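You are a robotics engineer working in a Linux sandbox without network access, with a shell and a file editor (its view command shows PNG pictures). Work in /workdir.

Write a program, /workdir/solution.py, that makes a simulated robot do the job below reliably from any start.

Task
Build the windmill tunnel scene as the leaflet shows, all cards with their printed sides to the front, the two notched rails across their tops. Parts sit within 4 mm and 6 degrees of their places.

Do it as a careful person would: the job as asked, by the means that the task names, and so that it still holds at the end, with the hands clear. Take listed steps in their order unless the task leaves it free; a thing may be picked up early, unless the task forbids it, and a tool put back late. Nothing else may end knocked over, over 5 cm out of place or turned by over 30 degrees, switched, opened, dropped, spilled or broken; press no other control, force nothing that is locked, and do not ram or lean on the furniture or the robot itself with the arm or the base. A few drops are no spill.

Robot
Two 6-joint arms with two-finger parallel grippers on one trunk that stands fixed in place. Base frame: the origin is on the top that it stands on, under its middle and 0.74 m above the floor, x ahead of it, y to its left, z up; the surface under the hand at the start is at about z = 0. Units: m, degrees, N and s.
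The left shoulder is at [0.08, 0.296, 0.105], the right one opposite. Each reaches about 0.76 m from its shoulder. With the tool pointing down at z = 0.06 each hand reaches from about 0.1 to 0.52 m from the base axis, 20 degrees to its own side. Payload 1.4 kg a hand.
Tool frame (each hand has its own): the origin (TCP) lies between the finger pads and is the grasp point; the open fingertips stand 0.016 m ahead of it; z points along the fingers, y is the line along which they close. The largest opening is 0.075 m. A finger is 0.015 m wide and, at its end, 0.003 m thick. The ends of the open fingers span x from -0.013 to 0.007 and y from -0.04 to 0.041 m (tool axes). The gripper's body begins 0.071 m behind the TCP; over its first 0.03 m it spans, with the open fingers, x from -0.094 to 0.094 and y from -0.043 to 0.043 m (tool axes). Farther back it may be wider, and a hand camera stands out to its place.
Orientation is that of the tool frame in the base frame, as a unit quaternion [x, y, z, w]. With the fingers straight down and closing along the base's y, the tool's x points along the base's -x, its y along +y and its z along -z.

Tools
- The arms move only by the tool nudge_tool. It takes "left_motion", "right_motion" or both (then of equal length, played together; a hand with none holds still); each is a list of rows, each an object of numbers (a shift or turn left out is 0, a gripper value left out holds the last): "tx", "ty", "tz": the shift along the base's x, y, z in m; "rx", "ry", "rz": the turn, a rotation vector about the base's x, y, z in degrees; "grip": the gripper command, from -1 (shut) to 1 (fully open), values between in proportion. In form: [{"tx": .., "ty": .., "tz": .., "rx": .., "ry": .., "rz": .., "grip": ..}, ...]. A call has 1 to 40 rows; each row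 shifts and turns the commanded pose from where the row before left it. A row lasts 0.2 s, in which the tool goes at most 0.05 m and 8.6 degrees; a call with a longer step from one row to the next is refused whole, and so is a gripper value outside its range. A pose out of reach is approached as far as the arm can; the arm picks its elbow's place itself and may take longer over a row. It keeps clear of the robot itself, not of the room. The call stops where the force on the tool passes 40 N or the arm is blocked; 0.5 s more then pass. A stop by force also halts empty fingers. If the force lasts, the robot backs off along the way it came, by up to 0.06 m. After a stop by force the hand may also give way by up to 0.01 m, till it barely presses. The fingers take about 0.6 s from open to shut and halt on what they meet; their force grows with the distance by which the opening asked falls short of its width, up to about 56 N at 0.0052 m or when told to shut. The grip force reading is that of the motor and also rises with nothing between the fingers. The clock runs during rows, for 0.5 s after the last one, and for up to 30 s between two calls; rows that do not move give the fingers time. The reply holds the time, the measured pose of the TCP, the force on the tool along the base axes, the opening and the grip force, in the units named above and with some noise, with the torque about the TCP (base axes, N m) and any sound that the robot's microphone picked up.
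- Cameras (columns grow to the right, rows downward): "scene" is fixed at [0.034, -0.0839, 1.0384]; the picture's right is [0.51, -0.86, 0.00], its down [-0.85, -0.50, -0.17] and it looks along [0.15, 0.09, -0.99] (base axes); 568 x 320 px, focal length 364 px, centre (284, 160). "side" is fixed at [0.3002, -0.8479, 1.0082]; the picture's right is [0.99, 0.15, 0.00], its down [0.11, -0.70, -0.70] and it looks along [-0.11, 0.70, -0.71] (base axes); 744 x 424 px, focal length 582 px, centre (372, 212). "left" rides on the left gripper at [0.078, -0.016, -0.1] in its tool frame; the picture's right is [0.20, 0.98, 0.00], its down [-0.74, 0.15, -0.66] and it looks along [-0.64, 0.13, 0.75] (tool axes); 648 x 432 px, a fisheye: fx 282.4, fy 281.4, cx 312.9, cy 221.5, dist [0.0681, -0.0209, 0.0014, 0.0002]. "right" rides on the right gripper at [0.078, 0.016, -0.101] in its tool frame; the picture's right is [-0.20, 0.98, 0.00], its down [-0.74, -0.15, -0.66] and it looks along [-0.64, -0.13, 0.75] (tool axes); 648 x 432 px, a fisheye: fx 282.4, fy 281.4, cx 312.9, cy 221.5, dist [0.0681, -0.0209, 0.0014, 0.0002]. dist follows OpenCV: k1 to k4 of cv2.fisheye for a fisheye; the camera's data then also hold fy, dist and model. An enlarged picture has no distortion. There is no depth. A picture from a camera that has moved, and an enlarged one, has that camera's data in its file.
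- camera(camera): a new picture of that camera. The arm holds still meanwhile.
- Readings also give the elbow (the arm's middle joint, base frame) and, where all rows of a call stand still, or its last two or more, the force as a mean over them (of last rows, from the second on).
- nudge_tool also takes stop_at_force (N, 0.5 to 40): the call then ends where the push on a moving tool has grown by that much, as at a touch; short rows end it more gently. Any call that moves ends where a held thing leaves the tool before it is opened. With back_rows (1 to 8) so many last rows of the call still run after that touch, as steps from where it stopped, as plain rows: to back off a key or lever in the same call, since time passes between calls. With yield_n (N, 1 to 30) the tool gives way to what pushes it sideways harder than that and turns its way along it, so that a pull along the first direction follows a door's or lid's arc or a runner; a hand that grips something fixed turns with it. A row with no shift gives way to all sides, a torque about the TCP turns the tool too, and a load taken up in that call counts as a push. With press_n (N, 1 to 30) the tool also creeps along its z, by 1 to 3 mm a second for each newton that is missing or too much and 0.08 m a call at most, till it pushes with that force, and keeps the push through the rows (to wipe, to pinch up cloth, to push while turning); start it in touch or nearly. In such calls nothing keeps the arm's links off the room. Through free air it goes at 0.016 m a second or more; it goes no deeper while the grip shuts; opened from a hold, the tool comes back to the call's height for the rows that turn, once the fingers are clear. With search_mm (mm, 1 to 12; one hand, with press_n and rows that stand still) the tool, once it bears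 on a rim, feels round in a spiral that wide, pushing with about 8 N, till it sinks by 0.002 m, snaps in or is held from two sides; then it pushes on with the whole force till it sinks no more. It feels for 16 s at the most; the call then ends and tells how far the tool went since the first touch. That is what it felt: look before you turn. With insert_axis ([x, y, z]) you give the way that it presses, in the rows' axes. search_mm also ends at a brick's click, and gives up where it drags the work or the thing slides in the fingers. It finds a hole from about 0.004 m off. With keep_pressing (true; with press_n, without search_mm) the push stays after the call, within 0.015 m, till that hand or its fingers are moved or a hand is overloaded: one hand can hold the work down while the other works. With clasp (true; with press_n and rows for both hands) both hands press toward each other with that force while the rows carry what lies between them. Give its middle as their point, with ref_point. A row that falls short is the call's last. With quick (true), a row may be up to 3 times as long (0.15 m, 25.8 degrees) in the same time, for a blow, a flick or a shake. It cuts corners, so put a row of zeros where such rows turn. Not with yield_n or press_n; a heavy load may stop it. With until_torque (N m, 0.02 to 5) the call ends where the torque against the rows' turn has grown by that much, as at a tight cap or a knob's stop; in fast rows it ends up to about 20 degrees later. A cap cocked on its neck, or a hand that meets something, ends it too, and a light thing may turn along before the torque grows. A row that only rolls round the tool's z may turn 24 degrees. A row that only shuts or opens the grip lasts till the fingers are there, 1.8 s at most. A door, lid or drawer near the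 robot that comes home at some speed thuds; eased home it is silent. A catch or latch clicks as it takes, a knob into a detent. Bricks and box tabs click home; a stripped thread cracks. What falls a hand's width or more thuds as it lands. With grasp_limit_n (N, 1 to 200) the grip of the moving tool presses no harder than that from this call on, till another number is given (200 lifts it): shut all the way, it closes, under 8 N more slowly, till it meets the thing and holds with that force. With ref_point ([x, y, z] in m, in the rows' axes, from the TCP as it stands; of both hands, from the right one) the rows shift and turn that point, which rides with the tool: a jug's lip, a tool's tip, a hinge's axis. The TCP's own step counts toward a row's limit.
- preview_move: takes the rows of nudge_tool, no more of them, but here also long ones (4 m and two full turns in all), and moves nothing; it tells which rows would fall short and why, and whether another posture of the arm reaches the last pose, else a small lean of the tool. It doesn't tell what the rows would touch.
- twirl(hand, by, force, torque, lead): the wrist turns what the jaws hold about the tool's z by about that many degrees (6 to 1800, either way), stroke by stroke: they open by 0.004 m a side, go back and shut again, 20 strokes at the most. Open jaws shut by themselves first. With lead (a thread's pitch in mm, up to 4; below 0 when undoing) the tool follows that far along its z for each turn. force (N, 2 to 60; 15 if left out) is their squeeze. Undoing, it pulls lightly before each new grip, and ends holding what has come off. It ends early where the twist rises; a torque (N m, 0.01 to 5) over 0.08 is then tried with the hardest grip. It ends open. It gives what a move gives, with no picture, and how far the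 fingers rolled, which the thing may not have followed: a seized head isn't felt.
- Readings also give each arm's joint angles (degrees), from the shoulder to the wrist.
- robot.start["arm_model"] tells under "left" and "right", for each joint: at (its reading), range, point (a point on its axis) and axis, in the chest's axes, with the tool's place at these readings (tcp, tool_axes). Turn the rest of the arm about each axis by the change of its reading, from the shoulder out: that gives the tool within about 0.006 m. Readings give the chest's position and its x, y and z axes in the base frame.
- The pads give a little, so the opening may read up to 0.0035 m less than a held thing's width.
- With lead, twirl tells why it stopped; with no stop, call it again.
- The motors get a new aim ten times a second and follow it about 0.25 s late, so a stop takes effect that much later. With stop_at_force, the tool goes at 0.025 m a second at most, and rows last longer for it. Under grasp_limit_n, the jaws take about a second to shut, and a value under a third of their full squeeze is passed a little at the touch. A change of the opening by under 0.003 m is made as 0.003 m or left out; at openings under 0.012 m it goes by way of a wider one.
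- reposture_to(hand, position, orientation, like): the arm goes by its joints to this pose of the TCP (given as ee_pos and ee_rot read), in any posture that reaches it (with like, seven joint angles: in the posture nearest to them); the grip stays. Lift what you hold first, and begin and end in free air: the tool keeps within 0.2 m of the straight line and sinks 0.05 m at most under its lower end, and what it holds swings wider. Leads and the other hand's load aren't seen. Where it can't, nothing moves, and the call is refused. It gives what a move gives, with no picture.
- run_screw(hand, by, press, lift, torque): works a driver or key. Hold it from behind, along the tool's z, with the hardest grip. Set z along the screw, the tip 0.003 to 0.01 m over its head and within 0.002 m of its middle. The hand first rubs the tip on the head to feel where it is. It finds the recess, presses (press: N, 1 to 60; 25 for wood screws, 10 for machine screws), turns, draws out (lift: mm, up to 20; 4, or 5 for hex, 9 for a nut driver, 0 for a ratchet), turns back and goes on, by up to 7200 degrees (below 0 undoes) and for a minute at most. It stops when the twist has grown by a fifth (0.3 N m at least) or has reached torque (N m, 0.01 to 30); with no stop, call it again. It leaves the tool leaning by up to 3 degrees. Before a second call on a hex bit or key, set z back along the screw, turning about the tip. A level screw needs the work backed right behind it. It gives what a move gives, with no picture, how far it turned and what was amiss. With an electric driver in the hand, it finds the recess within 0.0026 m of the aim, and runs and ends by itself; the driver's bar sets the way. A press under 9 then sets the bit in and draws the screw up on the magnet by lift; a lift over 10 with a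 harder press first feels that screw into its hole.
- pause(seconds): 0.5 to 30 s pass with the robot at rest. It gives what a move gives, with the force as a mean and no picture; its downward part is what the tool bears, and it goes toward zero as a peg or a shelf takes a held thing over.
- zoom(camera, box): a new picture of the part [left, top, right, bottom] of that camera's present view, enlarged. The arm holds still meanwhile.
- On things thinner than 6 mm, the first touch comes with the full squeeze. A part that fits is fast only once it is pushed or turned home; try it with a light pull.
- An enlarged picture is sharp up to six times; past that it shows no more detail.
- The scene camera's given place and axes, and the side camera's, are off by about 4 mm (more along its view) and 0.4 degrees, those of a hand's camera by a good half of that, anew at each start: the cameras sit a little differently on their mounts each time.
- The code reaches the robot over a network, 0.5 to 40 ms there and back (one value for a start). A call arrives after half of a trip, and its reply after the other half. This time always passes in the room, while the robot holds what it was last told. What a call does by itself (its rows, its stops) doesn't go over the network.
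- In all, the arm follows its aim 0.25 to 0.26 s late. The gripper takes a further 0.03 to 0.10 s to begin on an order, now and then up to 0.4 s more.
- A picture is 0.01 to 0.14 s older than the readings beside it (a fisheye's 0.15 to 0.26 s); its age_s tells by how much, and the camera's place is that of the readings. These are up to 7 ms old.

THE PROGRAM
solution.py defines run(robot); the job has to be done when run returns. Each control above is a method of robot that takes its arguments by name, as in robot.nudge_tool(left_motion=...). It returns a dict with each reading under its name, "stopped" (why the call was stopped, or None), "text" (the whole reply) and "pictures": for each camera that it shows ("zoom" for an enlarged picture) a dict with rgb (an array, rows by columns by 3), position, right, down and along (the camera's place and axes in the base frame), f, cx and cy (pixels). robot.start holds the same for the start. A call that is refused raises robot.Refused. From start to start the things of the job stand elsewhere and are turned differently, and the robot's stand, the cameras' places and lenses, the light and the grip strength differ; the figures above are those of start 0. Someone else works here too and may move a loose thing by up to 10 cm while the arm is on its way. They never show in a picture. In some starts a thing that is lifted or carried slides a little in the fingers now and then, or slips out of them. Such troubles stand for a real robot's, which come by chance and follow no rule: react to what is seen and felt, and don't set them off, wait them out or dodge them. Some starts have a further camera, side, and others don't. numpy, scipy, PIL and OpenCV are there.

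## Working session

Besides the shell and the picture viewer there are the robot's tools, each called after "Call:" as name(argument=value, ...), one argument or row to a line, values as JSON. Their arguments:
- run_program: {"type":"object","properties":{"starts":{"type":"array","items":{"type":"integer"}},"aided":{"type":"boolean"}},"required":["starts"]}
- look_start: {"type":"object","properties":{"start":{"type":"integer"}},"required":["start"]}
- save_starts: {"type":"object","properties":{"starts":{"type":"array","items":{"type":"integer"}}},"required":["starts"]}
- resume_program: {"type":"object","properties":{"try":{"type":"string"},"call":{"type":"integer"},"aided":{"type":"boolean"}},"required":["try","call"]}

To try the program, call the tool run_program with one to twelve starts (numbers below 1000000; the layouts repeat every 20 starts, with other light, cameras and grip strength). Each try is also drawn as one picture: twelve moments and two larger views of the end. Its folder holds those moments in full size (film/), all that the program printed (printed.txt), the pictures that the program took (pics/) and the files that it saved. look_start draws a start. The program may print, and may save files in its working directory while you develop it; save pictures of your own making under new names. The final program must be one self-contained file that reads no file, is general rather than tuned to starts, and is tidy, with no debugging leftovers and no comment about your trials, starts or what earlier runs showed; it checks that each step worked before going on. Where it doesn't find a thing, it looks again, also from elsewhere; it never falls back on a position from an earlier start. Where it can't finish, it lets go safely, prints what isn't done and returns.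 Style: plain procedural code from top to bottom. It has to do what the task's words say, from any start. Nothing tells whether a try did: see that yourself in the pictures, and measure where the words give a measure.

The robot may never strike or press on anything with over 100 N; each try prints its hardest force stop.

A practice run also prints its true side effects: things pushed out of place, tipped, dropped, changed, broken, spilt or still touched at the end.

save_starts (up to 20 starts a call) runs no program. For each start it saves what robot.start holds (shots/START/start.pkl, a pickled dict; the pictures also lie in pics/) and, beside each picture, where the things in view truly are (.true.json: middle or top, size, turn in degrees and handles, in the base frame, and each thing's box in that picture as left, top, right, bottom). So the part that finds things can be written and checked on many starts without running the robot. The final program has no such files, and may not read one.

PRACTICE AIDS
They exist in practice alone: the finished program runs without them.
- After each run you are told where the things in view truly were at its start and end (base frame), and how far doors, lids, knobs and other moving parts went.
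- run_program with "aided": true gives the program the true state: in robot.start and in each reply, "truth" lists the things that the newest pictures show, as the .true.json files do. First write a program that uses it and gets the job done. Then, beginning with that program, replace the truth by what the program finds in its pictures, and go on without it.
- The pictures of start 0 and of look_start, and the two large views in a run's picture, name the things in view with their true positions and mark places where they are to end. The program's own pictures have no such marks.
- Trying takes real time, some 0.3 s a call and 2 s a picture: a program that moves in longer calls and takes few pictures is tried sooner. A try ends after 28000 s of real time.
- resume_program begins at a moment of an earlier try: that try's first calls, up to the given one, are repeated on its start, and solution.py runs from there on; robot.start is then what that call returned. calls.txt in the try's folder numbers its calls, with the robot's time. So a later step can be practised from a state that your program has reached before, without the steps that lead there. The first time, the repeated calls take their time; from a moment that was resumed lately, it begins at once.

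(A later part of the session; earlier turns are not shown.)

Call:
run_program(
  starts=[1],
  aided=true,
)

```text
start 1: the program ran to its end; ended at 48 s after 59 calls; force stops 0; side effects: tunnel pink is still touched; tunnel green is still touched; tunnel red is still touched; picture: runs/004_start1/film.png
truly, at the start (base frame, m): slotted base middle [0.325, 0.128, 0.012], turned -94.0 degrees; cream arch card middle [0.416, 0.345, 0.063], turned -107.0 degrees; pink tulip card middle [0.395, -0.088, 0.063], turned -101.0 degrees; yellow fence card middle [0.347, 0.366, 0.063], turned -107.0 degrees; green tree card middle [0.43, -0.095, 0.063], turned -101.0 degrees; red windmill card middle [0.359, -0.081, 0.063], turned -101.0 degrees; blue sky card middle [0.381, 0.356, 0.063], turned -107.0 degrees; white title card middle [0.322, -0.074, 0.023], turned -101.0 degrees; battery tea light middle [0.086, 0.083, 0.018], turned -95.0 degrees; notched top rail middle [0.165, 0.32, 0.012], turned -16.0 degrees; notched top rail middle [0.262, 0.303, 0.012], turned 172.0 degrees; letter t block middle [0.39, -0.367, 0.012], turned -90.0 degrees; spacing stick middle [0.31, -0.295, 0.007], turned 0.0 degrees; spacing stick middle [0.31, -0.24, 0.007], turned 0.0 degrees; letter d block middle [0.315, -0.367, 0.012], turned -90.0 degrees; letter a block middle [0.39, -0.435, 0.012], turned -90.0 degrees
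truly, at the end (base frame, m): slotted base middle [0.325, 0.128, 0.012], turned -94.0 degrees; cream arch card middle [0.416, 0.345, 0.063], turned -107.0 degrees; pink tulip card middle [0.258, -0.059, 0.063], turned -153.0 degrees; yellow fence card middle [0.347, 0.366, 0.063], turned -107.0 degrees; green tree card middle [0.273, -0.086, 0.063], turned -153.0 degrees; red windmill card middle [0.238, -0.02, 0.063], turned -153.0 degrees; blue sky card middle [0.381, 0.356, 0.063], turned -107.0 degrees; white title card middle [0.224, 0.008, 0.023], turned -153.0 degrees; battery tea light middle [0.086, 0.083, 0.018], turned -95.0 degrees; notched top rail middle [0.165, 0.32, 0.012], turned -16.0 degrees; notched top rail middle [0.262, 0.303, 0.012], turned 172.0 degrees; card rack middle [0.249, -0.04, 0.01], turned -153.0 degrees; spacing stick middle [0.31, -0.24, 0.007], turned 0.0 degrees; card rack middle [0.383, 0.355, 0.01], turned -107.0 degrees; spacing stick middle [0.31, -0.295, 0.007], turned 0.0 degrees; letter n block middle [0.24, -0.367, 0.012], turned -90.0 degrees
39 -0.21] F [0.0, 0.6, -1.1] w 0.0749 0.1 q [38.4, 8.5, 0.0, 113.9, 57.1, 89.9, -55.8] None
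step2 1 left t28.8 p [298.7 157.3  45.6] err [-21.3  29.3 -40.4] rerr [-0.42 -0.39 -0.13] F [-1.6, 1.5, -0.2] w 0.0749 0.1 q [38.3, 8.5, 0.0, 113.8, 57.2, 89.9, -55.8] None
step2 -1 left t29.5 p [298.5 156.7  45.6] err [-21.5  28.7 -39.4] rerr [-0.42 -0.39 -0.13] F [-1.6, 2.2, 0.2] w 0.0749 0.1 q [38.4, 8.5, 0.0, 113.7, 57.2, 89.9, -55.7] None
step2 -1 left t30.2 p [298.7 156.8  45.5] err [-21.3  28.8 -38.5] rerr [-0.42 -0.39 -0.13] F [-0.2, 1.1, -0.2] w 0.0749 0.0 q [38.4, 8.5, 0.0, 113.7, 57.1, 89.9, -55.7] None
step2 -1 left t30.9 p [298.6 156.6  45.5] err [-21.4  28.6 -37.5] rerr [-0.5  -0.47 -0.13] F [-2.3, 1.5, 0.5] w 0.0749 0.0 q [38.4, 8.5, 0.0, 113.7, 57.1, 89.9, -55.7] None
step2 -1 left t31.6 p [299.  156.4  45.1] err [-21.   28.4 -36.9] rerr [-0.5  -0.47 -0.13] F [-0.1, 0.0, 0.7] w 0.0749 0.0 q [38.4, 8.6, 0.0, 113.8, 57.0, 89.9, -55.7] None
step2 -1 left t32.4 p [300.  155.6  44.8] err [-20.   27.6 -36.2] rerr [-0.67 -0.63 -0.13] F [0.0, 0.1, 1.7] w 0.0749 0.1 q [38.4, 8.6, 0.0, 113.8, 56.7, 89.9, -55.7] None
step2 -1 left t33.1 p [300.5 155.4  44. ] err [-19.5  27.4 -36. ] rerr [-0.75 -0.7  -0.13] F [-0.1, 0.1, 1.6] w 0.0749 0.1 q [38.4, 8.6, 0.0, 113.9, 56.4, 89.9, -55.7] None
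11.389747381210327
 left t34.6 p [297.5 226.3 155.7] err [-22.5  26.3 -44.3] rerr [0.08 0.08 0.16] F [-1.1, 0.4, -3.6] w 0.0749 0.0 q [26.4, -1.1, 0.0, 98.7, 82.5, 90.0, -63.6] None
 left t37.7 p [241.6 326.5 160.1] err [-18.4  26.5 -39.9] rerr [ 0.46 -0.34 -0.8 ] F [-0.6, -0.7, -1.7] w 0.0749 0.0 q [-6.2, -9.6, 0.0, 105.3, 84.0, 90.5, -7.0] None
 left t39.2 p [207.4 327.3  66.4] err [-12.6  27.3 -13.6] rerr [0.46 0.23 0.11] F [3.3, -1.8, 0.3] w 0.0749 0.1 q [-7.7, -16.0, 0.0, 131.7, 64.4, 90.5, -7.6] None
 right t40.2 p [ 410.3 -295.5  150.1] err [ 20.3  -5.5 -49.9] rerr [ 0.23 -3.44 -0.11] F [-4.7, 0.5, -5.5] w 0.0749 0.0 q [0.6, 25.1, 0.0, 67.5, 83.9, 89.8, 0.6] None
 right t43.1 p [409.6 -91.8 131.8] err [ 19.6  -1.8 -48.2] rerr [ 3.11 -4.13 -3.72] F [-5.1, -3.0, -3.7] w 0.0749 0.0 q [34.8, 34.8, 0.0, 57.0, 83.0, 89.9, -40.5] None
 right t46.0 p [267.3 -83.5 129.7] err [  7.3 -13.5 -50.3] rerr [-0.92 -0.11 -2.98] F [3.4, 1.9, 1.3] w 0.0749 0.1 q [40.8, 13.2, 0.0, 88.8, 78.6, 90.7, 43.8] None
 right t47.5 p [240.2 -68.5  78. ] err [ 20.2   1.5 -22. ] rerr [ 6.84 -4.28 -4.7 ] F [1.3, -1.0, 12.0] w 0.0749 0.0 q [60.5, -9.8, 0.0, 126.6, 41.5, 117.7, 61.8] None
17.72685694694519
```

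```bash
cd /workdir; ls runs/004*/ runs/004*/pics
```

```text
runs/004_start1/:
001_left.pkl
002_left.pkl
003_zleft.pkl
004_left.pkl
005_zleft.pkl
006_zleft.pkl
007_zleft.pkl
008_left.pkl
009_left.pkl
010_right.pkl
011_right.pkl
012_right.pkl
calls.txt
film
film.png
pics
printed.txt
solution.py

runs/004_start1/pics:
000_left.json
000_left.png
000_right.json
000_right.png
000_scene.json
000_scene.png
000_side.json
000_side.png
003_left.json
003_left.png
006_left.json
006_left.png
007_zoom.json
007_zoom.png
009_left.json
009_left.png
010_zoom.json
010_zoom.png
011_zoom.json
011_zoom.png
012_zoom.json
012_zoom.png
056_left.json
056_left.png
058_left.json
058_left.png
062_right.json
062_right.png
065_right.json
065_right.png
067_right.json
067_right.png
```

```bash
cd /workdir; cut -c1-190 runs/004_start1/printed.txt | head -75
```

```text
 left t1.4 p [228.8 476.5 176.4] err [-21.2  26.5 -43.6] rerr [ 0.    0.23 -0.11] F [-0.3, -0.1, -1.7] w 0.0749 0.1 q [-39.5, 2.0, 0.0, 90.8, 87.3, 90.1, -39.7] None
clock: 1.4
left_ee_pos: [0.2288, 0.4765, 0.1764]
left_ee_rot: [0.001, 1.0, 0.0, -0.002]
left_contact_force: [-0.3, -0.1, -1.7]
left_moment: [-0.01, -0.02, -0.01]
left_gripper_width: 0.0749
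left_gripper_force: 0.1
left_joint angles: [-39.5, 2.0, 0.0, 90.8, 87.3, 90.1, -39.7]
left_elbow: [0.0829, 0.319, 0.3689]
left hand out of reach, approached as far as the arm can: row 4 (row 4: joint 4 at its end (1 is at the shoulder); short by 0.026 m and 0.0 degrees)
right_ee_pos: [0.3978, -0.2962, 0.1247]
right_ee_rot: [0.002, 1.0, 0.003, -0.005]
right_contact_force: [-0.2, -0.2, -0.5]
right_moment: [-0.01, -0.01, 0.01]
right_gripper_width: 0.0749
right_gripper_force: 0.1
right_joint angles: [0.4, 25.3, 0.0, 73.7, 81.5, 89.7, 0.6]
right_elbow: [0.1928, -0.2991, 0.3441]
left joints allow a turn about the tool's z of: [60.0, -150.0]
chest position: [0.0001, -0.0001, 0.1049]
chest axes: [[1.0, 0.0, 0.0], [0.0, 1.0, 0.0], [0.0, 0.0, 1.0]]
dict_keys([]) 0.2754247188568115
 left t4.5 p [298.2 278.6 179.6] err [-21.8  28.6 -40.4] rerr [-0.24 -0.41  0.65] F [-3.4, 2.3, -4.8] w 0.0749 0.1 q [15.2, -4.7, 0.0, 96.6, 87.6, 89.8, -74.2] None
taken dict_keys(['stopped', 'text', 'taken', 'truth', 'pictures', 'last']) 1.5786643028259277
 left t6.0 p [299.7 156.6 123.2] err [-20.3  28.6 -36.8] rerr [-0.92 -0.86 -0.13] F [-1.2, 2.3, 0.4] w 0.0749 0.1 q [38.2, 5.4, 0.0, 99.3, 74.2, 89.8, -55.8] None
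2.888014078140259
 left t7.2 p [299.3 154.8  44.4] err [-20.7  26.8 -35.6] rerr [-1.01 -0.94  0.03] F [1.0, 0.2, 1.3] w 0.0749 0.1 q [38.6, 8.3, 0.0, 114.1, 56.2, 89.8, -55.5] None
step0 1 left t8.0 p [299.3 155.6  43.7] err [-21.7  27.6 -36.3] rerr [-0.84 -0.78  0.03] F [-1.6, 1.0, -0.4] w 0.0749 0.0 q [38.4, 8.5, 0.0, 114.1, 56.3, 89.8, -55.5] None
step0 1 left t8.7 p [299.5 155.7  42.7] err [-22.5  27.7 -37.3] rerr [-0.75 -0.54  0.03] F [-2.9, 1.8, -0.5] w 0.0749 0.1 q [38.4, 8.7, 0.0, 114.1, 56.3, 89.8, -55.5] None
step0 1 left t9.4 p [299.8 155.9  42.7] err [-23.2  27.9 -37.3] rerr [-0.59 -0.55  0.11] F [-1.5, 1.5, 0.2] w 0.0749 0.0 q [38.4, 8.7, 0.0, 114.1, 56.3, 89.8, -55.6] None
step0 1 left t10.2 p [300.4 156.4  42.7] err [-23.6  28.4 -37.3] rerr [-0.58 -0.39  0.19] F [-2.2, 1.8, 0.4] w 0.0749 0.1 q [38.2, 9.1, 0.0, 113.7, 56.6, 89.8, -55.6] None
step0 1 left t10.9 p [300.5 156.4  42.7] err [-24.5  28.4 -37.3] rerr [-0.42 -0.39  0.19] F [-2.9, 0.9, 1.0] w 0.0749 0.0 q [38.2, 9.2, 0.0, 113.6, 56.7, 89.9, -55.6] None
step0 1 left t11.7 p [301.  156.3  43. ] err [-25.   28.3 -37. ] rerr [-0.42 -0.39  0.11] F [-3.1, 2.1, 0.0] w 0.0749 0.0 q [38.2, 9.2, 0.0, 113.5, 56.7, 89.9, -55.7] None
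step0 -1 left t12.4 p [300.9 156.2  43. ] err [-24.1  28.2 -37. ] rerr [-0.42 -0.39  0.11] F [-1.5, 1.7, 0.6] w 0.0749 0.0 q [38.2, 9.2, 0.0, 113.5, 56.7, 89.9, -55.7] None
step0 -1 left t13.1 p [300.8 155.9  43.1] err [-23.2  27.9 -36.9] rerr [-0.42 -0.39  0.11] F [-1.8, 0.1, 0.0] w 0.0749 0.0 q [38.2, 9.2, 0.0, 113.5, 56.7, 89.9, -55.7] None
step0 -1 left t13.8 p [300.7 155.6  42.9] err [-22.3  27.6 -37.1] rerr [-0.42 -0.39  0.03] F [-0.2, 0.3, 0.6] w 0.0749 0.0 q [38.3, 9.2, 0.0, 113.5, 56.7, 89.9, -55.7] None
step0 -1 left t14.5 p [300.8 155.6  43. ] err [-21.2  27.6 -37. ] rerr [-0.42 -0.39  0.03] F [0.7, -1.7, 1.2] w 0.0749 0.1 q [38.3, 9.2, 0.0, 113.5, 56.7, 89.9, -55.7] None
step0 -1 left t15.2 p [300.5 155.2  43. ] err [-20.5  27.2 -37. ] rerr [-0.42 -0.39  0.03] F [1.0, -1.0, 1.0] w 0.0749 0.2 q [38.4, 9.2, 0.0, 113.5, 56.7, 89.9, -55.6] None
step0 -1 left t15.9 p [300.1 154.8  43.1] err [-19.9  26.8 -36.9] rerr [-0.5  -0.31 -0.13] F [1.6, -1.7, 2.8] w 0.0749 0.0 q [38.5, 9.2, 0.0, 113.5, 56.7, 89.9, -55.6] None
step1 1 left t16.6 p [300.3 155.3  43.1] err [-19.7  26.3 -36.9] rerr [-0.5  -0.47  0.03] F [1.9, -2.2, 2.2] w 0.0749 0.0 q [38.4, 9.1, 0.0, 113.6, 56.6, 89.9, -55.6] None
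step1 1 left t17.4 p [300.  155.2  42.9] err [-20.   25.2 -37.1] rerr [-0.67 -0.63 -0.13] F [1.1, -1.2, 1.3] w 0.0749 0.1 q [38.5, 8.9, 0.0, 113.8, 56.4, 89.9, -55.6] None
step1 1 left t18.1 p [300.6 156.   43. ] err [-19.4  25.  -37. ] rerr [-0.67 -0.63  0.03] F [1.8, -2.4, 1.5] w 0.0749 0.0 q [38.3, 8.9, 0.0, 113.8, 56.4, 89.9, -55.7] None
step1 1 left t18.8 p [300.6 156.4  43. ] err [-19.4  24.4 -37. ] rerr [-0.67 -0.63  0.03] F [1.6, -2.0, 2.4] w 0.0749 0.1 q [38.2, 8.8, 0.0, 114.0, 56.3, 89.9, -55.8] None
step1 1 left t19.5 p [300.6 156.6  42.9] err [-19.4  23.6 -37.1] rerr [-0.76 -0.87 -0.13] F [1.4, -2.4, 2.3] w 0.0749 0.1 q [38.2, 8.5, 0.0, 114.3, 56.0, 89.9, -55.9] None
step1 1 left t20.2 p [300.8 157.8  43.1] err [-19.2  23.8 -36.9] rerr [-0.92 -0.86 -0.13] F [1.0, -2.0, 1.0] w 0.0749 0.0 q [38.0, 8.4, 0.0, 114.4, 56.0, 89.8, -56.2] None
step1 -1 left t20.9 p [300.9 157.7  43. ] err [-19.1  24.7 -37. ] rerr [-0.92 -0.86 -0.13] F [0.5, -2.0, 1.8] w 0.0749 0.1 q [38.0, 8.4, 0.0, 114.4, 56.0, 89.8, -56.2] None
step1 -1 left t21.6 p [300.9 157.6  43. ] err [-19.1  25.6 -37. ] rerr [-0.92 -0.86 -0.13] F [0.0, -0.5, 1.7] w 0.0749 0.1 q [38.0, 8.4, 0.0, 114.4, 56.0, 89.8, -56.2] None
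step1 -1 left t22.4 p [300.9 157.7  43. ] err [-19.1  26.7 -37. ] rerr [-0.92 -0.86 -0.13] F [0.6, -1.0, 1.7] w 0.0749 0.0 q [38.0, 8.4, 0.0, 114.4, 56.0, 89.8, -56.2] None
step1 -1 left t23.1 p [300.4 157.   42.8] err [-19.6  27.  -37.2] rerr [-0.92 -0.86 -0.46] F [-0.3, 1.5, 1.6] w 0.0749 0.1 q [38.2, 8.5, 0.0, 114.4, 56.0, 89.9, -56.2] None
step1 -1 left t23.8 p [300.2 156.6  42.8] err [-19.8  27.6 -37.2] rerr [-0.84 -0.78 -0.3 ] F [-0.3, 1.2, 0.8] w 0.0749 0.1 q [38.2, 8.5, 0.0, 114.4, 56.0, 89.9, -56.1] None
step1 -1 left t24.5 p [299.8 156.1  42.7] err [-20.2  28.1 -37.3] rerr [-0.76 -0.87 -0.3 ] F [-0.7, 1.1, -0.3] w 0.0749 0.1 q [38.4, 8.5, 0.0, 114.4, 56.0, 89.9, -55.9] None
step2 1 left t25.2 p [299.5 156.4  42.9] err [-20.5  28.4 -38.1] rerr [-0.75 -0.7  -0.13] F [-2.8, 2.0, -1.3] w 0.0749 0.0 q [38.3, 8.5, 0.0, 114.4, 56.1, 89.9, -55.8] None
step2 1 left t25.9 p [299.3 156.5  42.9] err [-20.7  28.5 -39.1] rerr [-0.67 -0.63 -0.13] F [-2.8, 2.7, -0.8] w 0.0749 0.0 q [38.4, 8.5, 0.0, 114.3, 56.2, 89.9, -55.8] None
step2 1 left t26.6 p [298.4 157.1  43.3] err [-21.6  29.1 -39.7] rerr [-0.5  -0.47 -0.21] F [-2.6, 2.6, -1.4] w 0.0749 0.0 q [38.4, 8.5, 0.0, 114.3, 56.5, 89.9, -55.8] None
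step2 1 left t27.4 p [298.5 157.   44.2] err [-21.5  29.  -39.8] rerr [-0.5  -0.47 -0.21] F [-1.3, 1.3, -0.5] w 0.0749 0.1 q [38.4, 8.5, 0.0, 114.1, 56.8, 89.9, -55.8] None
step2 1 left t28.1 p [298.4 157.1  45.2] err [-21.6  29.1 -39.8] rerr [-0.42 -0.39 -0.21] F [0.0, 0.6, -1.1] w 0.0749 0.1 q [38.4, 8.5, 0.0, 113.9, 57.1, 89.9, -55.8] None
step2 1 left t28.8 p [298.7 157.3  45.6] err [-21.3  29.3 -40.4] rerr [-0.42 -0.39 -0.13] F [-1.6, 1.5, -0.2] w 0.0749 0.1 q [38.3, 8.5, 0.0, 113.8, 57.2, 89.9, -55.8] None
step2 -1 left t29.5 p [298.5 156.7  45.6] err [-21.5  28.7 -39.4] rerr [-0.42 -0.39 -0.13] F [-1.6, 2.2, 0.2] w 0.0749 0.1 q [38.4, 8.5, 0.0, 113.7, 57.2, 89.9, -55.7] None
step2 -1 left t30.2 p [298.7 156.8  45.5] err [-21.3  28.8 -38.5] rerr [-0.42 -0.39 -0.13] F [-0.2, 1.1, -0.2] w 0.0749 0.0 q [38.4, 8.5, 0.0, 113.7, 57.1, 89.9, -55.7] None
step2 -1 left t30.9 p [298.6 156.6  45.5] err [-21.4  28.6 -37.5] rerr [-0.5  -0.47 -0.13] F [-2.3, 1.5, 0.5] w 0.0749 0.0 q [38.4, 8.5, 0.0, 113.7, 57.1, 89.9, -55.7] None
step2 -1 left t31.6 p [299.  156.4  45.1] err [-21.   28.4 -36.9] rerr [-0.5  -0.47 -0.13] F [-0.1, 0.0, 0.7] w 0.0749 0.0 q [38.4, 8.6, 0.0, 113.8, 57.0, 89.9, -55.7] None
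step2 -1 left t32.4 p [300.  155.6  44.8] err [-20.   27.6 -36.2] rerr [-0.67 -0.63 -0.13] F [0.0, 0.1, 1.7] w 0.0749 0.1 q [38.4, 8.6, 0.0, 113.8, 56.7, 89.9, -55.7] None
step2 -1 left t33.1 p [300.5 155.4  44. ] err [-19.5  27.4 -36. ] rerr [-0.75 -0.7  -0.13] F [-0.1, 0.1, 1.6] w 0.0749 0.1 q [38.4, 8.6, 0.0, 113.9, 56.4, 89.9, -55.7] None
11.389747381210327
 left t34.6 p [297.5 226.3 155.7] err [-22.5  26.3 -44.3] rerr [0.08 0.08 0.16] F [-1.1, 0.4, -3.6] w 0.0749 0.0 q [26.4, -1.1, 0.0, 98.7, 82.5, 90.0, -63.6] None
 left t37.7 p [241.6 326.5 160.1] err [-18.4  26.5 -39.9] rerr [ 0.46 -0.34 -0.8 ] F [-0.6, -0.7, -1.7] w 0.0749 0.0 q [-6.2, -9.6, 0.0, 105.3, 84.0, 90.5, -7.0] None
 left t39.2 p [207.4 327.3  66.4] err [-12.6  27.3 -13.6] rerr [0.46 0.23 0.11] F [3.3, -1.8, 0.3] w 0.0749 0.1 q [-7.7, -16.0, 0.0, 131.7, 64.4, 90.5, -7.6] None
 right t40.2 p [ 410.3 -295.5  150.1] err [ 20.3  -5.5 -49.9] rerr [ 0.23 -3.44 -0.11] F [-4.7, 0.5, -5.5] w 0.0749 0.0 q [0.6, 25.1, 0.0, 67.5, 83.9, 89.8, 0.6] None
 right t43.1 p [409.6 -91.8 131.8] err [ 19.6  -1.8 -48.2] rerr [ 3.11 -4.13 -3.72] F [-5.1, -3.0, -3.7] w 0.0749 0.0 q [34.8, 34.8, 0.0, 57.0, 83.0, 89.9, -40.5] None
 right t46.0 p [267.3 -83.5 129.7] err [  7.3 -13.5 -50.3] rerr [-0.92 -0.11 -2.98] F [3.4, 1.9, 1.3] w 0.0749 0.1 q [40.8, 13.2, 0.0, 88.8, 78.6, 90.7, 43.8] None
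 right t47.5 p [240.2 -68.5  78. ] err [ 20.2   1.5 -22. ] rerr [ 6.84 -4.28 -4.7 ] F [1.3, -1.0, 12.0] w 0.0749 0.0 q [60.5, -9.8, 0.0, 126.6, 41.5, 117.7, 61.8] None
17.72685694694519
```

```bash
cd /workdir; cat > dev/mont.py <<'E'
import sys,cv2,numpy as np
def mont(files,out='/workdir/dev/m.png',cols=2,scale=1.0):
    I=[cv2.imread(f) if isinstance(f,str) else f for f in files]
    H=max(i.shape[0] for i in I);W=max(i.shape[1] for i in I)
    I=[cv2.copyMakeBorder(i,0,H-i.shape[0],0,W-i.shape[1],0) for i in I]
    while len(I)%cols: I.append(I[0]*0)
    M=np.vstack([np.hstack(I[i:i+cols]) for i in range(0,len(I),cols)])
    if scale!=1: M=cv2.resize(M,None,fx=scale,fy=scale,interpolation=cv2.INTER_AREA)
    cv2.imwrite(out,M)
if __name__=='__main__':
    mont(sys.argv[3:],cols=int(sys.argv[1]),scale=float(sys.argv[2]))
E
cd runs/004_start1/pics; python3 /workdir/dev/mont.py 2 1 006_left.png 007_zoom.png 009_left.png 010_zoom.png 011_zoom.png 012_zoom.png; cat 009_left.json; echo; cat 010_zoom.json; echo; cat 011_zoom.json
```

```text
{"position": [0.2881, 0.2352, 0.1428], "right": [0.9909, 0.1338, 0.0132], "down": [0.0905, -0.7362, 0.6707], "along": [0.0994, -0.6635, -0.7415], "f": 282.4, "cx": 312.9, "cy": 221.5, "fy": 281.4, "dist": [0.0681, -0.0209, 0.0014, 0.0002], "model": "fisheye", "age_s": 0.24}
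{"position": [0.2881, 0.2352, 0.1428], "right": [0.9909, 0.1338, 0.0132], "down": [0.0906, -0.7362, 0.6707], "along": [0.0994, -0.6634, -0.7416], "f": 582.7, "cx": 287.8, "cy": 622.1, "age_s": 0.226}
{"position": [0.2881, 0.2352, 0.1428], "right": [0.9909, 0.1338, 0.0131], "down": [0.0906, -0.7362, 0.6707], "along": [0.0994, -0.6634, -0.7416], "f": 1236.5, "cx": 284.4, "cy": 1260.2, "age_s": 0.223}
```

View /workdir/dev/m.png

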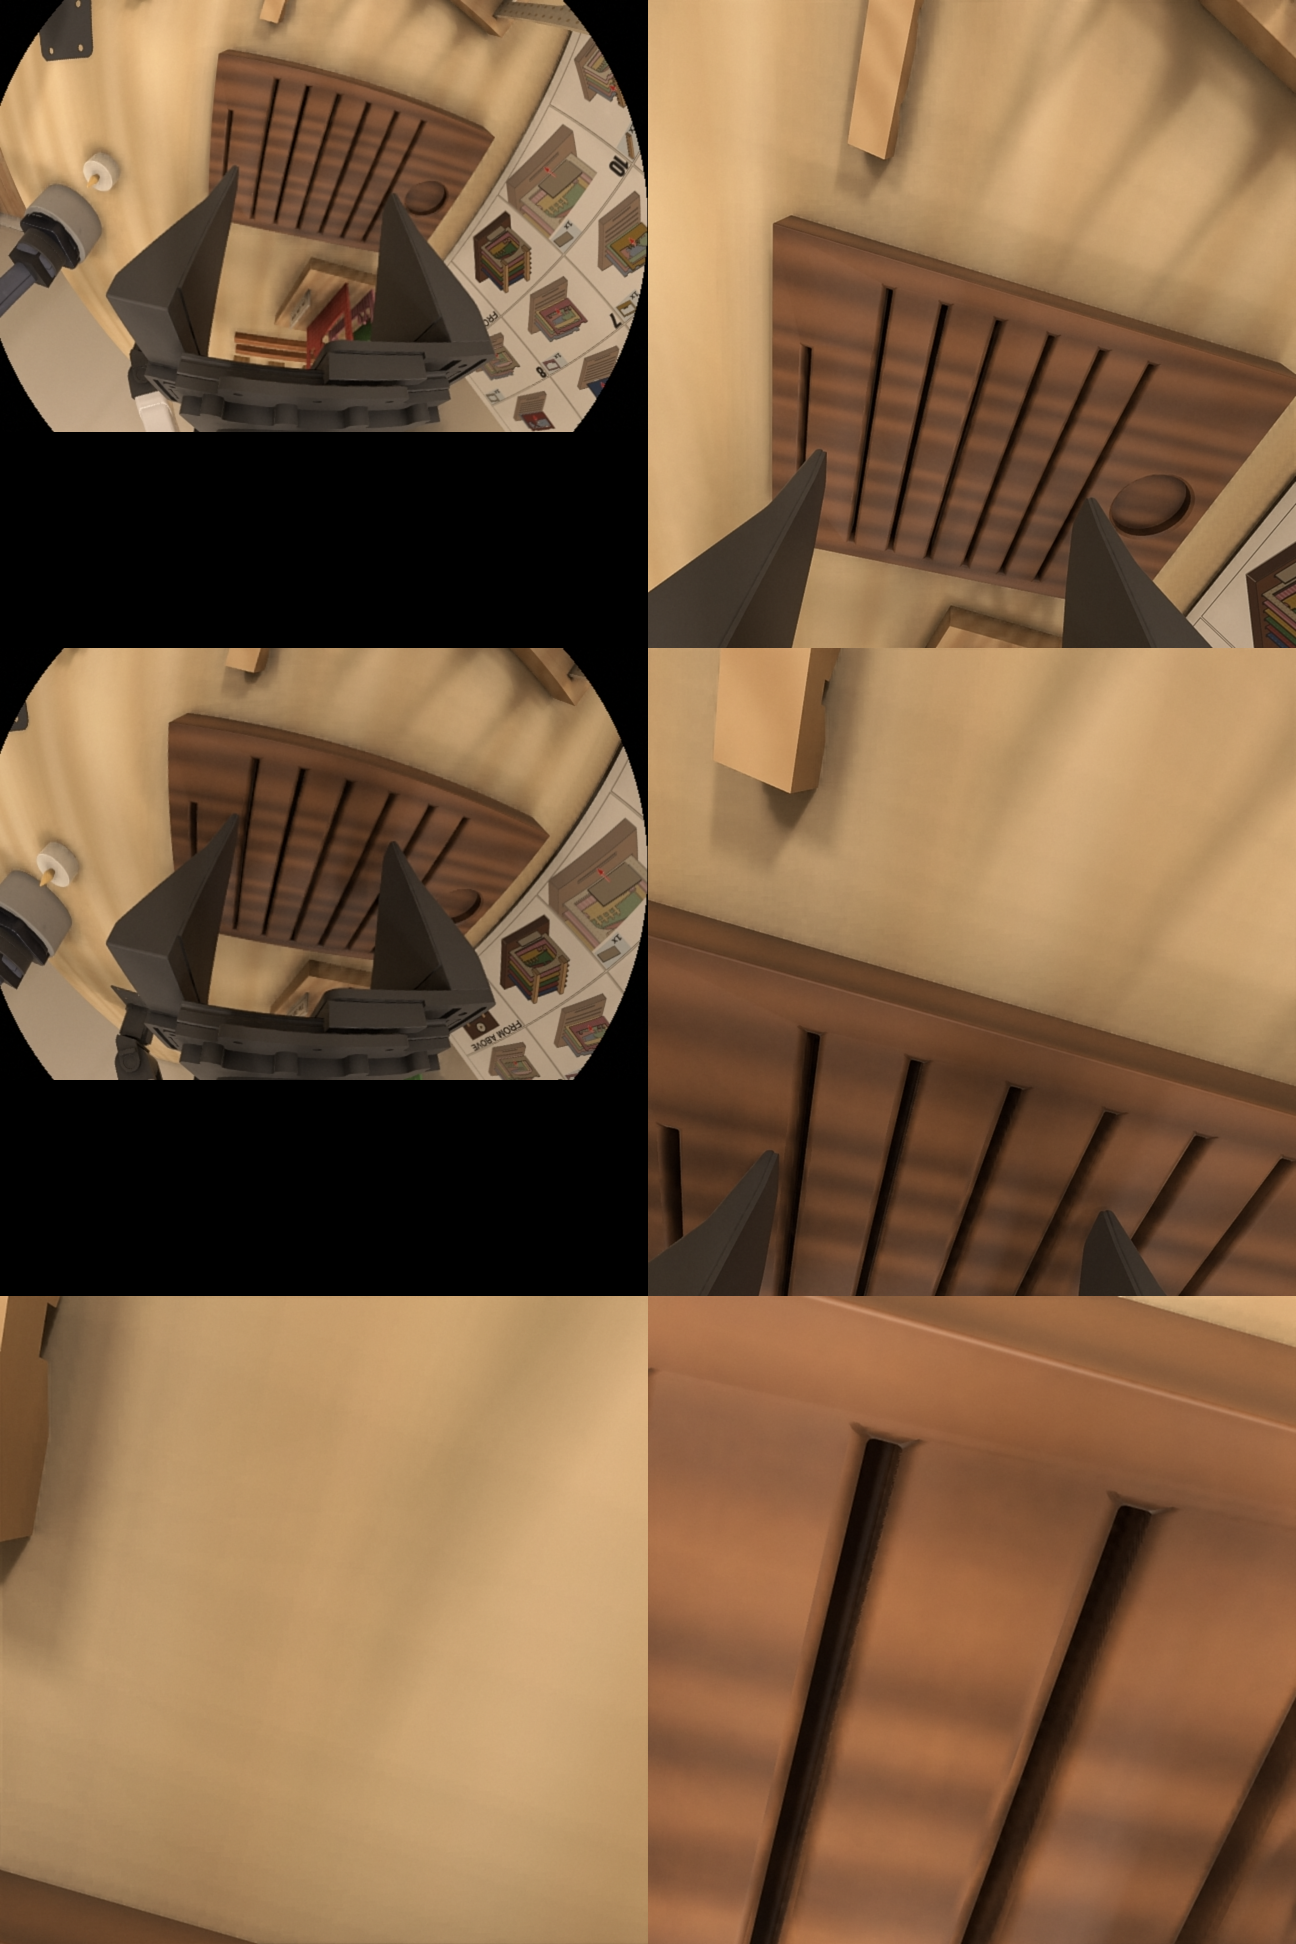

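```bash
cd /workdir
cat > dev/kin.py <<'E'
import numpy as np, pickle
from scipy.spatial.transform import Rotation as Ro
J=[0,1,3,4,5,6]
def rot(v):
    a=np.linalg.norm(v)
    if a<1e-12: return np.eye(3)
    k=v/a;K=np.array([[0,-k[2],k[1]],[k[2],0,-k[0]],[-k[1],k[0],0]])
    return np.eye(3)+np.sin(a)*K+(1-np.cos(a))*K@K
def model(start,h):
    m=start['arm_model'][h]; c=np.array(start['chest position'])
    ax=np.array(m['axis'])[J]; ax/=np.linalg.norm(ax,axis=1)[:,None]
    return dict(at=np.radians(m['at'])[J],rng=np.radians(m['range'])[J],pt=np.array(m['point'])[J]+c,ax=ax,p=np.array(m['tcp'])+c,R=Ro.from_matrix(np.array(m['tool_axes']).T).as_matrix())
def fk(m,q,jac=False):
    R=np.eye(3);t=np.zeros(3);A=[];P=[]
    for i in range(6):
        A.append(R@m['ax'][i]);P.append(R@m['pt'][i]+t)
        r=rot(m['ax'][i]*(q[i]-m['at'][i]))
        t=R@(m['pt'][i]-r@m['pt'][i])+t;R=R@r
    p=R@m['p']+t
    if jac:
        A=np.array(A);P=np.array(P)
        return p,R@m['R'],np.vstack([np.cross(A,p-P).T,A.T])
    return p,R@m['R']
def ik(m,p,R,q):
    q=q.copy()
    for it in range(60):
        p0,R0,Jc=fk(m,q,True)
        e=np.r_[p-p0,Ro.from_matrix(R@R0.T).as_rotvec()]
        if np.abs(e).max()<1e-6: return q
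        d=np.linalg.solve(Jc.T@Jc+1e-5*np.eye(6),Jc.T@e)
        q+=d*min(1,0.4/np.abs(d).max())
    return None
def down(yaw,tilt=0):
    return Ro.from_euler('z',yaw,degrees=True).as_matrix()@np.diag([-1.,1,-1])@Ro.from_euler('y',tilt,degrees=True).as_matrix()
E
cd dev; python3 - <<'E'
from kin import *
import glob
np.set_printoptions(precision=4,suppress=True,linewidth=150)
s0=pickle.load(open('../shots/1/start.pkl','rb'))
for f in sorted(glob.glob('../runs/004_start1/*.pkl')):
    r=pickle.load(open(f,'rb'))['last']
    h='left' if 'left' in f else 'right'
    m=model(s0,h); p,R=fk(m,np.radians(r[h+'_joint angles'])[J])
    print(h,(p-r[h+'_ee_pos'])*1000,Ro.from_matrix(R@Ro.from_quat(r[h+'_ee_rot']).as_matrix().T).as_rotvec(degrees=True))
for s in (0,1,5):
  s0=pickle.load(open(f'../shots/{s}/start.pkl','rb'))
  for h in('left','right'):
    m=model(s0,h)
    # canonical geometry at a reference pose
    q=np.radians([0,0,90,90,90,0]);R=np.eye(3);t=np.zeros(3);out=[]
    for i in range(6):
        out.append(np.r_[R@m['pt'][i]+t,R@m['ax'][i]])
        r=rot(m['ax'][i]*(q[i]-m['at'][i]));t=R@(m['pt'][i]-r@m['pt'][i])+t;R=R@r
    if s==0: print(np.array(out))
    print(h,R@m['p']+t,(R@m['R']).ravel())
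m=model(s0,'left')
for r in (0.1,0.15,0.2,0.25,0.3,0.35,0.4,0.45,0.5,0.55):
    o=[]
    for tilt in (0,-10,-20,-30,-45):
        ok=[z for z in np.arange(0.0,0.5,0.005) if (q:=ik(m,np.array([0.06+r,0.3,z]),down(0,tilt),np.radians([0,20,80,70,90,0]))) is not None and (q>m['rng'][:,0]).all() and (q<m['rng'][:,1]).all()]
        o.append('%.3f-%.3f'%(min(ok),max(ok)) if ok else '-')
    print(r,o)
print(down(0,-30))
E
```

```text
left [-0.0588 -0.0871 -0.218 ] [-0.0807 -0.0215 -0.0494]
left [ 0.156   0.2126 -0.4071] [0.0876 0.1209 0.132 ]
left [ 0.156   0.2126 -0.4071] [0.0876 0.1209 0.132 ]
left [ 0.3435 -0.4567  0.2011] [-0.0181 -0.0325 -0.13  ]
left [ 0.3435 -0.4567  0.2011] [-0.0181 -0.0325 -0.13  ]
left [ 0.3435 -0.4567  0.2011] [-0.0181 -0.0325 -0.13  ]
left [ 0.3435 -0.4567  0.2011] [-0.0181 -0.0325 -0.13  ]
left [-0.0456 -0.0421  0.0683] [0.0768 0.108  0.0041]
left [ 0.2832 -0.1156 -0.0179] [ 0.0271 -0.0581 -0.0153]
right [-0.134   0.1928 -0.2166] [0.0799 0.0149 0.0333]
right [-0.1132 -0.2361 -0.3003] [-0.0021  0.0896 -0.016 ]
right [ 0.0111 -0.4025  0.1692] [-0.0101 -0.0029 -0.1064]
[[ 0.06    0.3     0.0642  0.      0.     -1.    ]
 [ 0.08    0.3     0.1051  0.0001  1.      0.    ]
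 [ 0.08    0.3     0.3691  0.0001  1.      0.    ]
 [ 0.3249  0.3     0.4292  0.0001  1.      0.    ]
 [ 0.3645  0.3     0.3552  1.     -0.      0.0001]
 [ 0.325   0.3     0.3199 -0.      0.      1.    ]]
left [0.281  0.3    0.1888] [-1.      0.0001  0.      0.0001  1.     -0.0001 -0.     -0.0001 -1.    ]
[[ 0.06   -0.3     0.0642  0.      0.      1.    ]
 [ 0.08   -0.3     0.1051 -0.0001  1.      0.    ]
 [ 0.0799 -0.3     0.3691 -0.0001  1.      0.    ]
 [ 0.325  -0.3     0.4292 -0.0001  1.     -0.    ]
 [ 0.3644 -0.3     0.3552 -1.     -0.0001 -0.0002]
 [ 0.325  -0.3     0.3199  0.0001  0.     -1.    ]]
right [ 0.2809 -0.3     0.1888] [-1.     -0.0001  0.0001 -0.0001  1.      0.     -0.0001  0.     -1.    ]
left [0.2811 0.2999 0.1887] [-1.     -0.     -0.0001 -0.      1.      0.0001  0.0001  0.0001 -1.    ]
right [ 0.2811 -0.3     0.1886] [-1.     -0.     -0.     -0.      1.      0.0001  0.      0.0001 -1.    ]
left [0.2809 0.2999 0.1888] [-1.     -0.      0.     -0.      1.      0.0001 -0.      0.0001 -1.    ]
right [ 0.281  -0.3001  0.1887] [-1.  0. -0.  0.  1. -0.  0. -0. -1.]
0.1 ['0.000-0.145', '0.000-0.165', '0.000-0.190', '0.000-0.225', '0.060-0.290']
0.15 ['0.000-0.165', '0.000-0.195', '0.000-0.225', '0.000-0.265', '0.000-0.330']
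0.2 ['0.000-0.175', '0.000-0.210', '0.000-0.245', '0.000-0.290', '0.000-0.360']
0.25 ['0.000-0.175', '0.000-0.215', '0.000-0.255', '0.000-0.300', '0.000-0.370']
0.3 ['0.000-0.165', '0.000-0.210', '0.000-0.255', '0.000-0.305', '0.000-0.375']
0.35 ['0.000-0.145', '0.000-0.195', '0.000-0.250', '0.000-0.300', '0.000-0.370']
0.4 ['0.000-0.110', '0.000-0.170', '0.000-0.225', '0.000-0.280', '0.000-0.355']
0.45 ['0.000-0.050', '0.000-0.125', '0.000-0.190', '0.000-0.250', '0.000-0.330']
0.5 ['-', '0.000-0.045', '0.000-0.135', '0.000-0.200', '0.000-0.290']
0.55 ['-', '-', '0.000-0.025', '0.000-0.130', '0.000-0.240']
[[-0.866  0.     0.5  ]
 [ 0.     1.     0.   ]
 [-0.5    0.    -0.866]]
```

```bash
cd /workdir; python3 - <<'E'
k=open('dev/kin.py').read()
k+='''
import time
S={}
def init(robot):
    S['robot']=robot; S['r']=robot.start
    for h in('left','right'):
        S['m'+h]=model(robot.start,h)
        S[h]=[np.array(robot.start[h+'_ee_pos']),Ro.from_quat(robot.start[h+'_ee_rot']).as_matrix(),S['m'+h]['at'].copy()]
def meas(h):
    r=S['r']; return np.array(r[h+'_ee_pos']),Ro.from_quat(r[h+'_ee_rot']).as_matrix()
def show(h,tag=''):
    p,R=meas(h); r=S['r']
    print(tag,h,'t%.1f'%r['clock'],'p',np.round(p*1000,1),'err',np.round((p-S[h][0])*1000,1),'dq',np.round(np.array(r[h+'_joint angles'])[J]-np.degrees(S[h][2]),2),'F',r[h+'_contact_force'],'w',r[h+'_gripper_width'],r[h+'_gripper_force'],r['stopped'] or '', 'CLIP' if 'out of reach' in r['text'] else '')
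def play(h,qs,grip=None,**kw):
    rows=[];p0,R0,_=S[h]
    for q in qs:
        p,R=fk(S['m'+h],q)
        row=dict(zip(('tx','ty','tz','rx','ry','rz'),map(float,np.r_[p-p0,Ro.from_matrix(R@R0.T).as_rotvec(degrees=True)])))
        if grip is not None: row['grip']=grip
        rows.append(row);p0,R0=p,R
    while rows:
        S['r']=S['robot'].nudge_tool(**{h+'_motion':rows[:40]},**kw); rows=rows[40:]
    S[h]=[p0,R0,qs[-1].copy()]
    return S['r']
def go(h,p=None,R=None,grip=None,v=0.03,w=7,hold=0,joint=False,**kw):
    p0,R0,q=S[h];m=S['m'+h]
    p=p0 if p is None else np.array(p,float); R=R0 if R is None else R
    rv=Ro.from_matrix(R@R0.T).as_rotvec()
    n=int(max(1,np.ceil(np.linalg.norm(p-p0)/v),np.ceil(np.degrees(np.linalg.norm(rv))/w)))
    qs=[]
    for i in range(1,n+1):
        q=ik(m,p0+(p-p0)*i/n,rot(rv*i/n)@R0,q)
        if q is None or (not joint or i==n) and ((q<m['rng'][:,0]).any() or (q>m['rng'][:,1]).any()): raise Exception('unreachable %s %s %s'%(h,p,None if q is None else np.degrees(q)))
        qs.append(q)
    if joint: qs=list(np.linspace(S[h][2],q,int(n*1.4)+2)[1:])
    return play(h,qs+[q]*hold,grip,**kw)
N=[0]
def keep(r,tag):
    N[0]+=1
    r['last']={k:v for k,v in S['r'].items() if k!='pictures'}; r['cmd']={h:S[h] for h in('left','right')}
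    pickle.dump(r,open('%03d_%s.pkl'%(N[0],tag),'wb')); return r
def cam(c,tag=''):
    return keep(S['robot'].camera(camera=c),c+tag)
def zoom(c,box,tag=''):
    return keep(S['robot'].zoom(camera=c,box=[float(b) for b in box]),'z'+c+tag)
def pj(p,X):
    d=np.array(X)-p['position']
    return np.array([p['cx']+p['f']*d@p['right']/(d@p['along']), p['cy']+p['f']*d@p['down']/(d@p['along'])])
def zat(c,X,w,tag=''):
    p=S['robot'].start['pictures'][c];u=pj(p,X);H,W=p['rgb'].shape[:2]
    return zoom(c,[max(0,u[0]-w),max(0,u[1]-w*H/W),min(W,u[0]+w),min(H,u[1]+w*H/W)],tag)
'''
open('dev/lib1.py','w').write(k)
E
cat dev/lib1.py > solution.py; cat >> solution.py <<'E'
def run(robot):
    init(robot)
    go('right',[0.36,-0.33,0.25],down(0,-35),joint=True);show('right')
    go('left',[0.34,0.3,0.25],down(0,-35),joint=True);show('left')
    zat('scene',[0.382,0.072,0.024],62,'base')
    zat('scene',[0.32,0.072,0.024],47,'base')
    zat('scene',[0.43,0.072,0.024],47,'base')
    zat('scene',[0.35,-0.125,0.02],70,'rack')
    zat('side',[0.35,-0.125,0.06],62,'rack')
    zat('side',[0.39,0.275,0.06],62,'rack')
    zat('side',[0.24,0.29,0.01],62,'rail')
    zat('side',[0.176,-0.065,0.02],62,'tea')
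    # gripper under the scene camera
    R=down(40,-90)
    go('right',[0.38,-0.03,0.42],R,joint=True);show('right')
    zat('scene',[0.32,-0.08,0.42],140,'gopen')
    go('right',grip=-1,hold=4);show('right')
    zat('scene',[0.32,-0.08,0.42],140,'gshut')
    zat('scene',[0.36,-0.045,0.42],60,'gshut')
    go('right',None,R@rot(np.radians([0,0,90])));show('right')
    zat('scene',[0.32,-0.08,0.42],140,'gshut90')
    zat('scene',[0.36,-0.045,0.42],60,'gshut')
    go('right',None,R,grip=1);show('right')
    go('right',[0.25,-0.2,0.3],down(0,-45),joint=True);show('right')
    go('right',[0.26,-0.12,0.15],down(-10,-40));show('right')
    cam('right')
    zoom('right',[180,0,450,270])
    go('left',[0.29,0.28,0.13],down(0,-40));show('left')
    cam('left')
    zoom('left',[180,0,450,270])
    go('left',[0.29,0.28,0.2],down(0,-20));show('left')
    go('left',[0.2,0.3,0.12],down(0,0));show('left')
    cam('left')
    go('left',[0.17,0.3,0.06],down(10,0));show('left')
    cam('left')
    zoom('left',[180,0,450,270])
    go('left',[0.2,0.3,0.15],down(0,0));show('left')
    go('left',[0.35,0.1,0.12],down(-90,0));show('left')
    cam('left')
    zoom('left',[160,0,480,260])
    # joint deadbands
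    q0=S['left'][2].copy()
    for j in range(6):
        for a in (1,2,3,2,1,0,-1,-2,-3,-2,-1,0):
            q=q0.copy();q[j]+=np.radians(a*(0.4 if j<3 else 0.7))
            r=play('left',[q,q]);print(j,'%.1f'%np.degrees(q-q0)[j],np.round(np.array(r['left_joint angles'])[J]-np.degrees(q0),2),r['left_contact_force'])
E
```

```text
(no output)
```

Call:
run_program(
  starts=[2],
  aided=true,
)

```text
start 2: the program ran to its end; ended at 97 s after 108 calls; force stops 0; side effects: none; picture: runs/005_start2/film.png
truly, at the start (base frame, m): slotted base middle [0.382, 0.072, 0.012], turned -89.0 degrees; cream arch card middle [0.422, 0.277, 0.063], turned -87.0 degrees; pink tulip card middle [0.363, -0.132, 0.063], turned -103.0 degrees; yellow fence card middle [0.35, 0.273, 0.063], turned -87.0 degrees; green tree card middle [0.398, -0.14, 0.063], turned -103.0 degrees; red windmill card middle [0.328, -0.124, 0.063], turned -103.0 degrees; blue sky card middle [0.386, 0.275, 0.063], turned -87.0 degrees; white title card middle [0.291, -0.116, 0.023], turned -103.0 degrees; battery tea light middle [0.176, -0.065, 0.018], turned -136.0 degrees; notched top rail middle [0.194, 0.3, 0.012], turned 32.0 degrees; notched top rail middle [0.288, 0.28, 0.012], turned 178.0 degrees; card rack middle [0.388, 0.275, 0.01], turned -87.0 degrees; spacing stick middle [0.36, -0.29, 0.007], turned 0.0 degrees; spacing stick middle [0.36, -0.345, 0.007], turned 0.0 degrees; letter d block middle [0.365, -0.417, 0.012], turned -90.0 degrees; letter t block middle [0.44, -0.417, 0.012], turned -90.0 degrees
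truly, at the end (base frame, m): slotted base middle [0.382, 0.072, 0.012], turned -89.0 degrees; cream arch card middle [0.422, 0.277, 0.063], turned -87.0 degrees; pink tulip card middle [0.363, -0.132, 0.063], turned -103.0 degrees; yellow fence card middle [0.35, 0.273, 0.063], turned -87.0 degrees; green tree card middle [0.398, -0.14, 0.063], turned -103.0 degrees; red windmill card middle [0.328, -0.124, 0.063], turned -103.0 degrees; blue sky card middle [0.386, 0.275, 0.063], turned -87.0 degrees; white title card middle [0.291, -0.116, 0.023], turned -103.0 degrees; battery tea light middle [0.176, -0.065, 0.018], turned -136.0 degrees; notched top rail middle [0.194, 0.3, 0.012], turned 32.0 degrees; notched top rail middle [0.288, 0.28, 0.012], turned 178.0 degrees; card rack middle [0.344, -0.128, 0.01], turned -103.0 degrees; card rack middle [0.388, 0.275, 0.01], turned -87.0 degrees; tunnel scene leaflet middle [0.619, 0.087, 0.133], turned -89.0 degrees; spacing stick middle [0.36, -0.29, 0.007], turned 0.0 degrees; spacing stick middle [0.36, -0.345, 0.007], turned 0.0 degrees
[-2.6, 2.2, -1.9]
2 -1.2 [-0.75  1.06 -6.3   4.15 -0.   -2.95] [-0.5, 0.8, -0.8]
2 -0.8 [-0.75  1.06 -6.3   4.05 -0.   -3.05] [1.3, -0.2, 0.4]
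2 -0.4 [-0.85  1.06 -6.1   4.25 -0.   -3.05] [-0.5, 0.7, 0.3]
2 0.0 [-0.75  1.06 -5.7   4.25 -0.   -2.95] [0.5, -1.2, 1.1]
3 0.7 [-0.75  1.06 -5.7   4.95 -0.   -3.05] [0.5, -1.0, -0.4]
3 1.4 [-0.75  1.06 -5.6   5.55 -0.   -3.05] [1.1, 0.0, 0.5]
3 2.1 [-0.75  1.06 -5.2   6.05  0.1  -3.05] [0.8, -0.6, -1.0]
3 1.4 [-0.85  1.06 -5.2   5.85 -0.   -3.05] [-1.8, 0.5, -1.2]
3 0.7 [-0.75  1.06 -5.3   5.35  0.1  -3.05] [-2.6, 1.7, -0.9]
3 0.0 [-0.75  1.06 -5.4   4.65 -0.   -2.95] [-0.3, 1.5, -0.1]
3 -0.7 [-0.65  1.06 -5.5   3.85 -0.   -2.95] [-0.9, 1.6, -1.1]
3 -1.4 [-0.75  1.06 -5.5   3.25 -0.   -2.95] [-2.6, 1.6, -0.7]
3 -2.1 [-0.75  1.06 -5.4   2.45 -0.   -2.95] [-2.0, 1.8, -0.3]
3 -1.4 [-0.75  1.06 -4.9   2.85 -0.   -2.95] [-1.4, 0.9, -1.0]
3 -0.7 [-0.75  1.06 -4.9   2.85 -0.   -2.95] [1.3, -1.8, 0.3]
3 0.0 [-0.75  1.06 -5.    3.95 -0.   -2.95] [0.2, -0.5, -0.5]
4 0.7 [-0.65  1.06 -5.    4.15  0.5  -2.95] [-2.2, 1.2, -1.3]
4 1.4 [-0.65  1.06 -5.    4.15  1.2  -3.05] [-0.8, 1.6, -1.0]
4 2.1 [-0.65  1.06 -5.    4.15  2.   -2.95] [-1.4, 0.7, -1.5]
4 1.4 [-0.65  1.06 -5.    4.15  1.7  -2.95] [-1.6, 0.9, -1.2]
4 0.7 [-0.75  1.06 -5.5   4.45  1.1  -3.05] [-1.9, 2.2, -0.8]
4 0.0 [-0.75  1.06 -5.4   4.35  0.3  -3.05] [1.0, -1.6, 0.3]
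4 -0.7 [-0.65  1.06 -5.4   4.35 -0.2  -2.95] [3.0, -2.2, 2.1]
4 -1.4 [-0.65  1.06 -5.4   4.45 -1.   -2.95] [-0.9, 0.9, -1.0]
4 -2.1 [-0.65  1.06 -5.4   4.45 -1.5  -2.95] [2.1, -1.5, 1.4]
4 -1.4 [-0.65  1.06 -5.4   4.45 -1.5  -3.05] [-1.1, 1.0, -1.2]
4 -0.7 [-0.65  1.06 -5.4   4.35 -1.   -2.95] [0.0, 0.5, 1.3]
4 0.0 [-0.75  1.06 -5.4   4.35 -0.6  -3.05] [-0.5, 1.1, -0.6]
5 0.7 [-0.65  1.06 -5.4   4.35 -0.3  -2.65] [-0.4, 0.1, -0.1]
5 1.4 [-0.65  1.06 -5.1   3.95 -0.3  -1.85] [1.0, -0.9, 0.4]
5 2.1 [-0.65  1.16 -5.3   4.25 -0.3  -1.15] [-0.4, 1.2, -0.9]
5 1.4 [-0.65  1.06 -5.3   3.95 -0.3  -1.45] [2.1, -1.9, 1.3]
5 0.7 [-0.55  1.06 -5.1   3.95 -0.3  -2.15] [2.4, -2.4, 1.8]
5 0.0 [-0.75  1.06 -5.1   4.05 -0.3  -2.85] [0.4, 0.2, -1.1]
5 -0.7 [-0.65  1.06 -5.1   3.95 -0.2  -3.35] [1.4, -2.2, 1.4]
5 -1.4 [-0.75  1.06 -5.1   4.15 -0.2  -4.15] [-0.6, 0.4, -0.3]
5 -2.1 [-0.75  1.06 -5.1   4.15 -0.1  -4.95] [-1.5, 1.3, -1.8]
5 -1.4 [-0.65  1.06 -5.3   4.35 -0.1  -4.55] [-1.1, 2.8, -2.2]
5 -0.7 [-0.75  1.16 -5.3   4.35 -0.1  -4.35] [-2.0, 2.1, -1.3]
5 0.0 [-0.75  1.06 -5.3   4.35 -0.1  -3.55] [-0.4, 0.6, -0.7]
```

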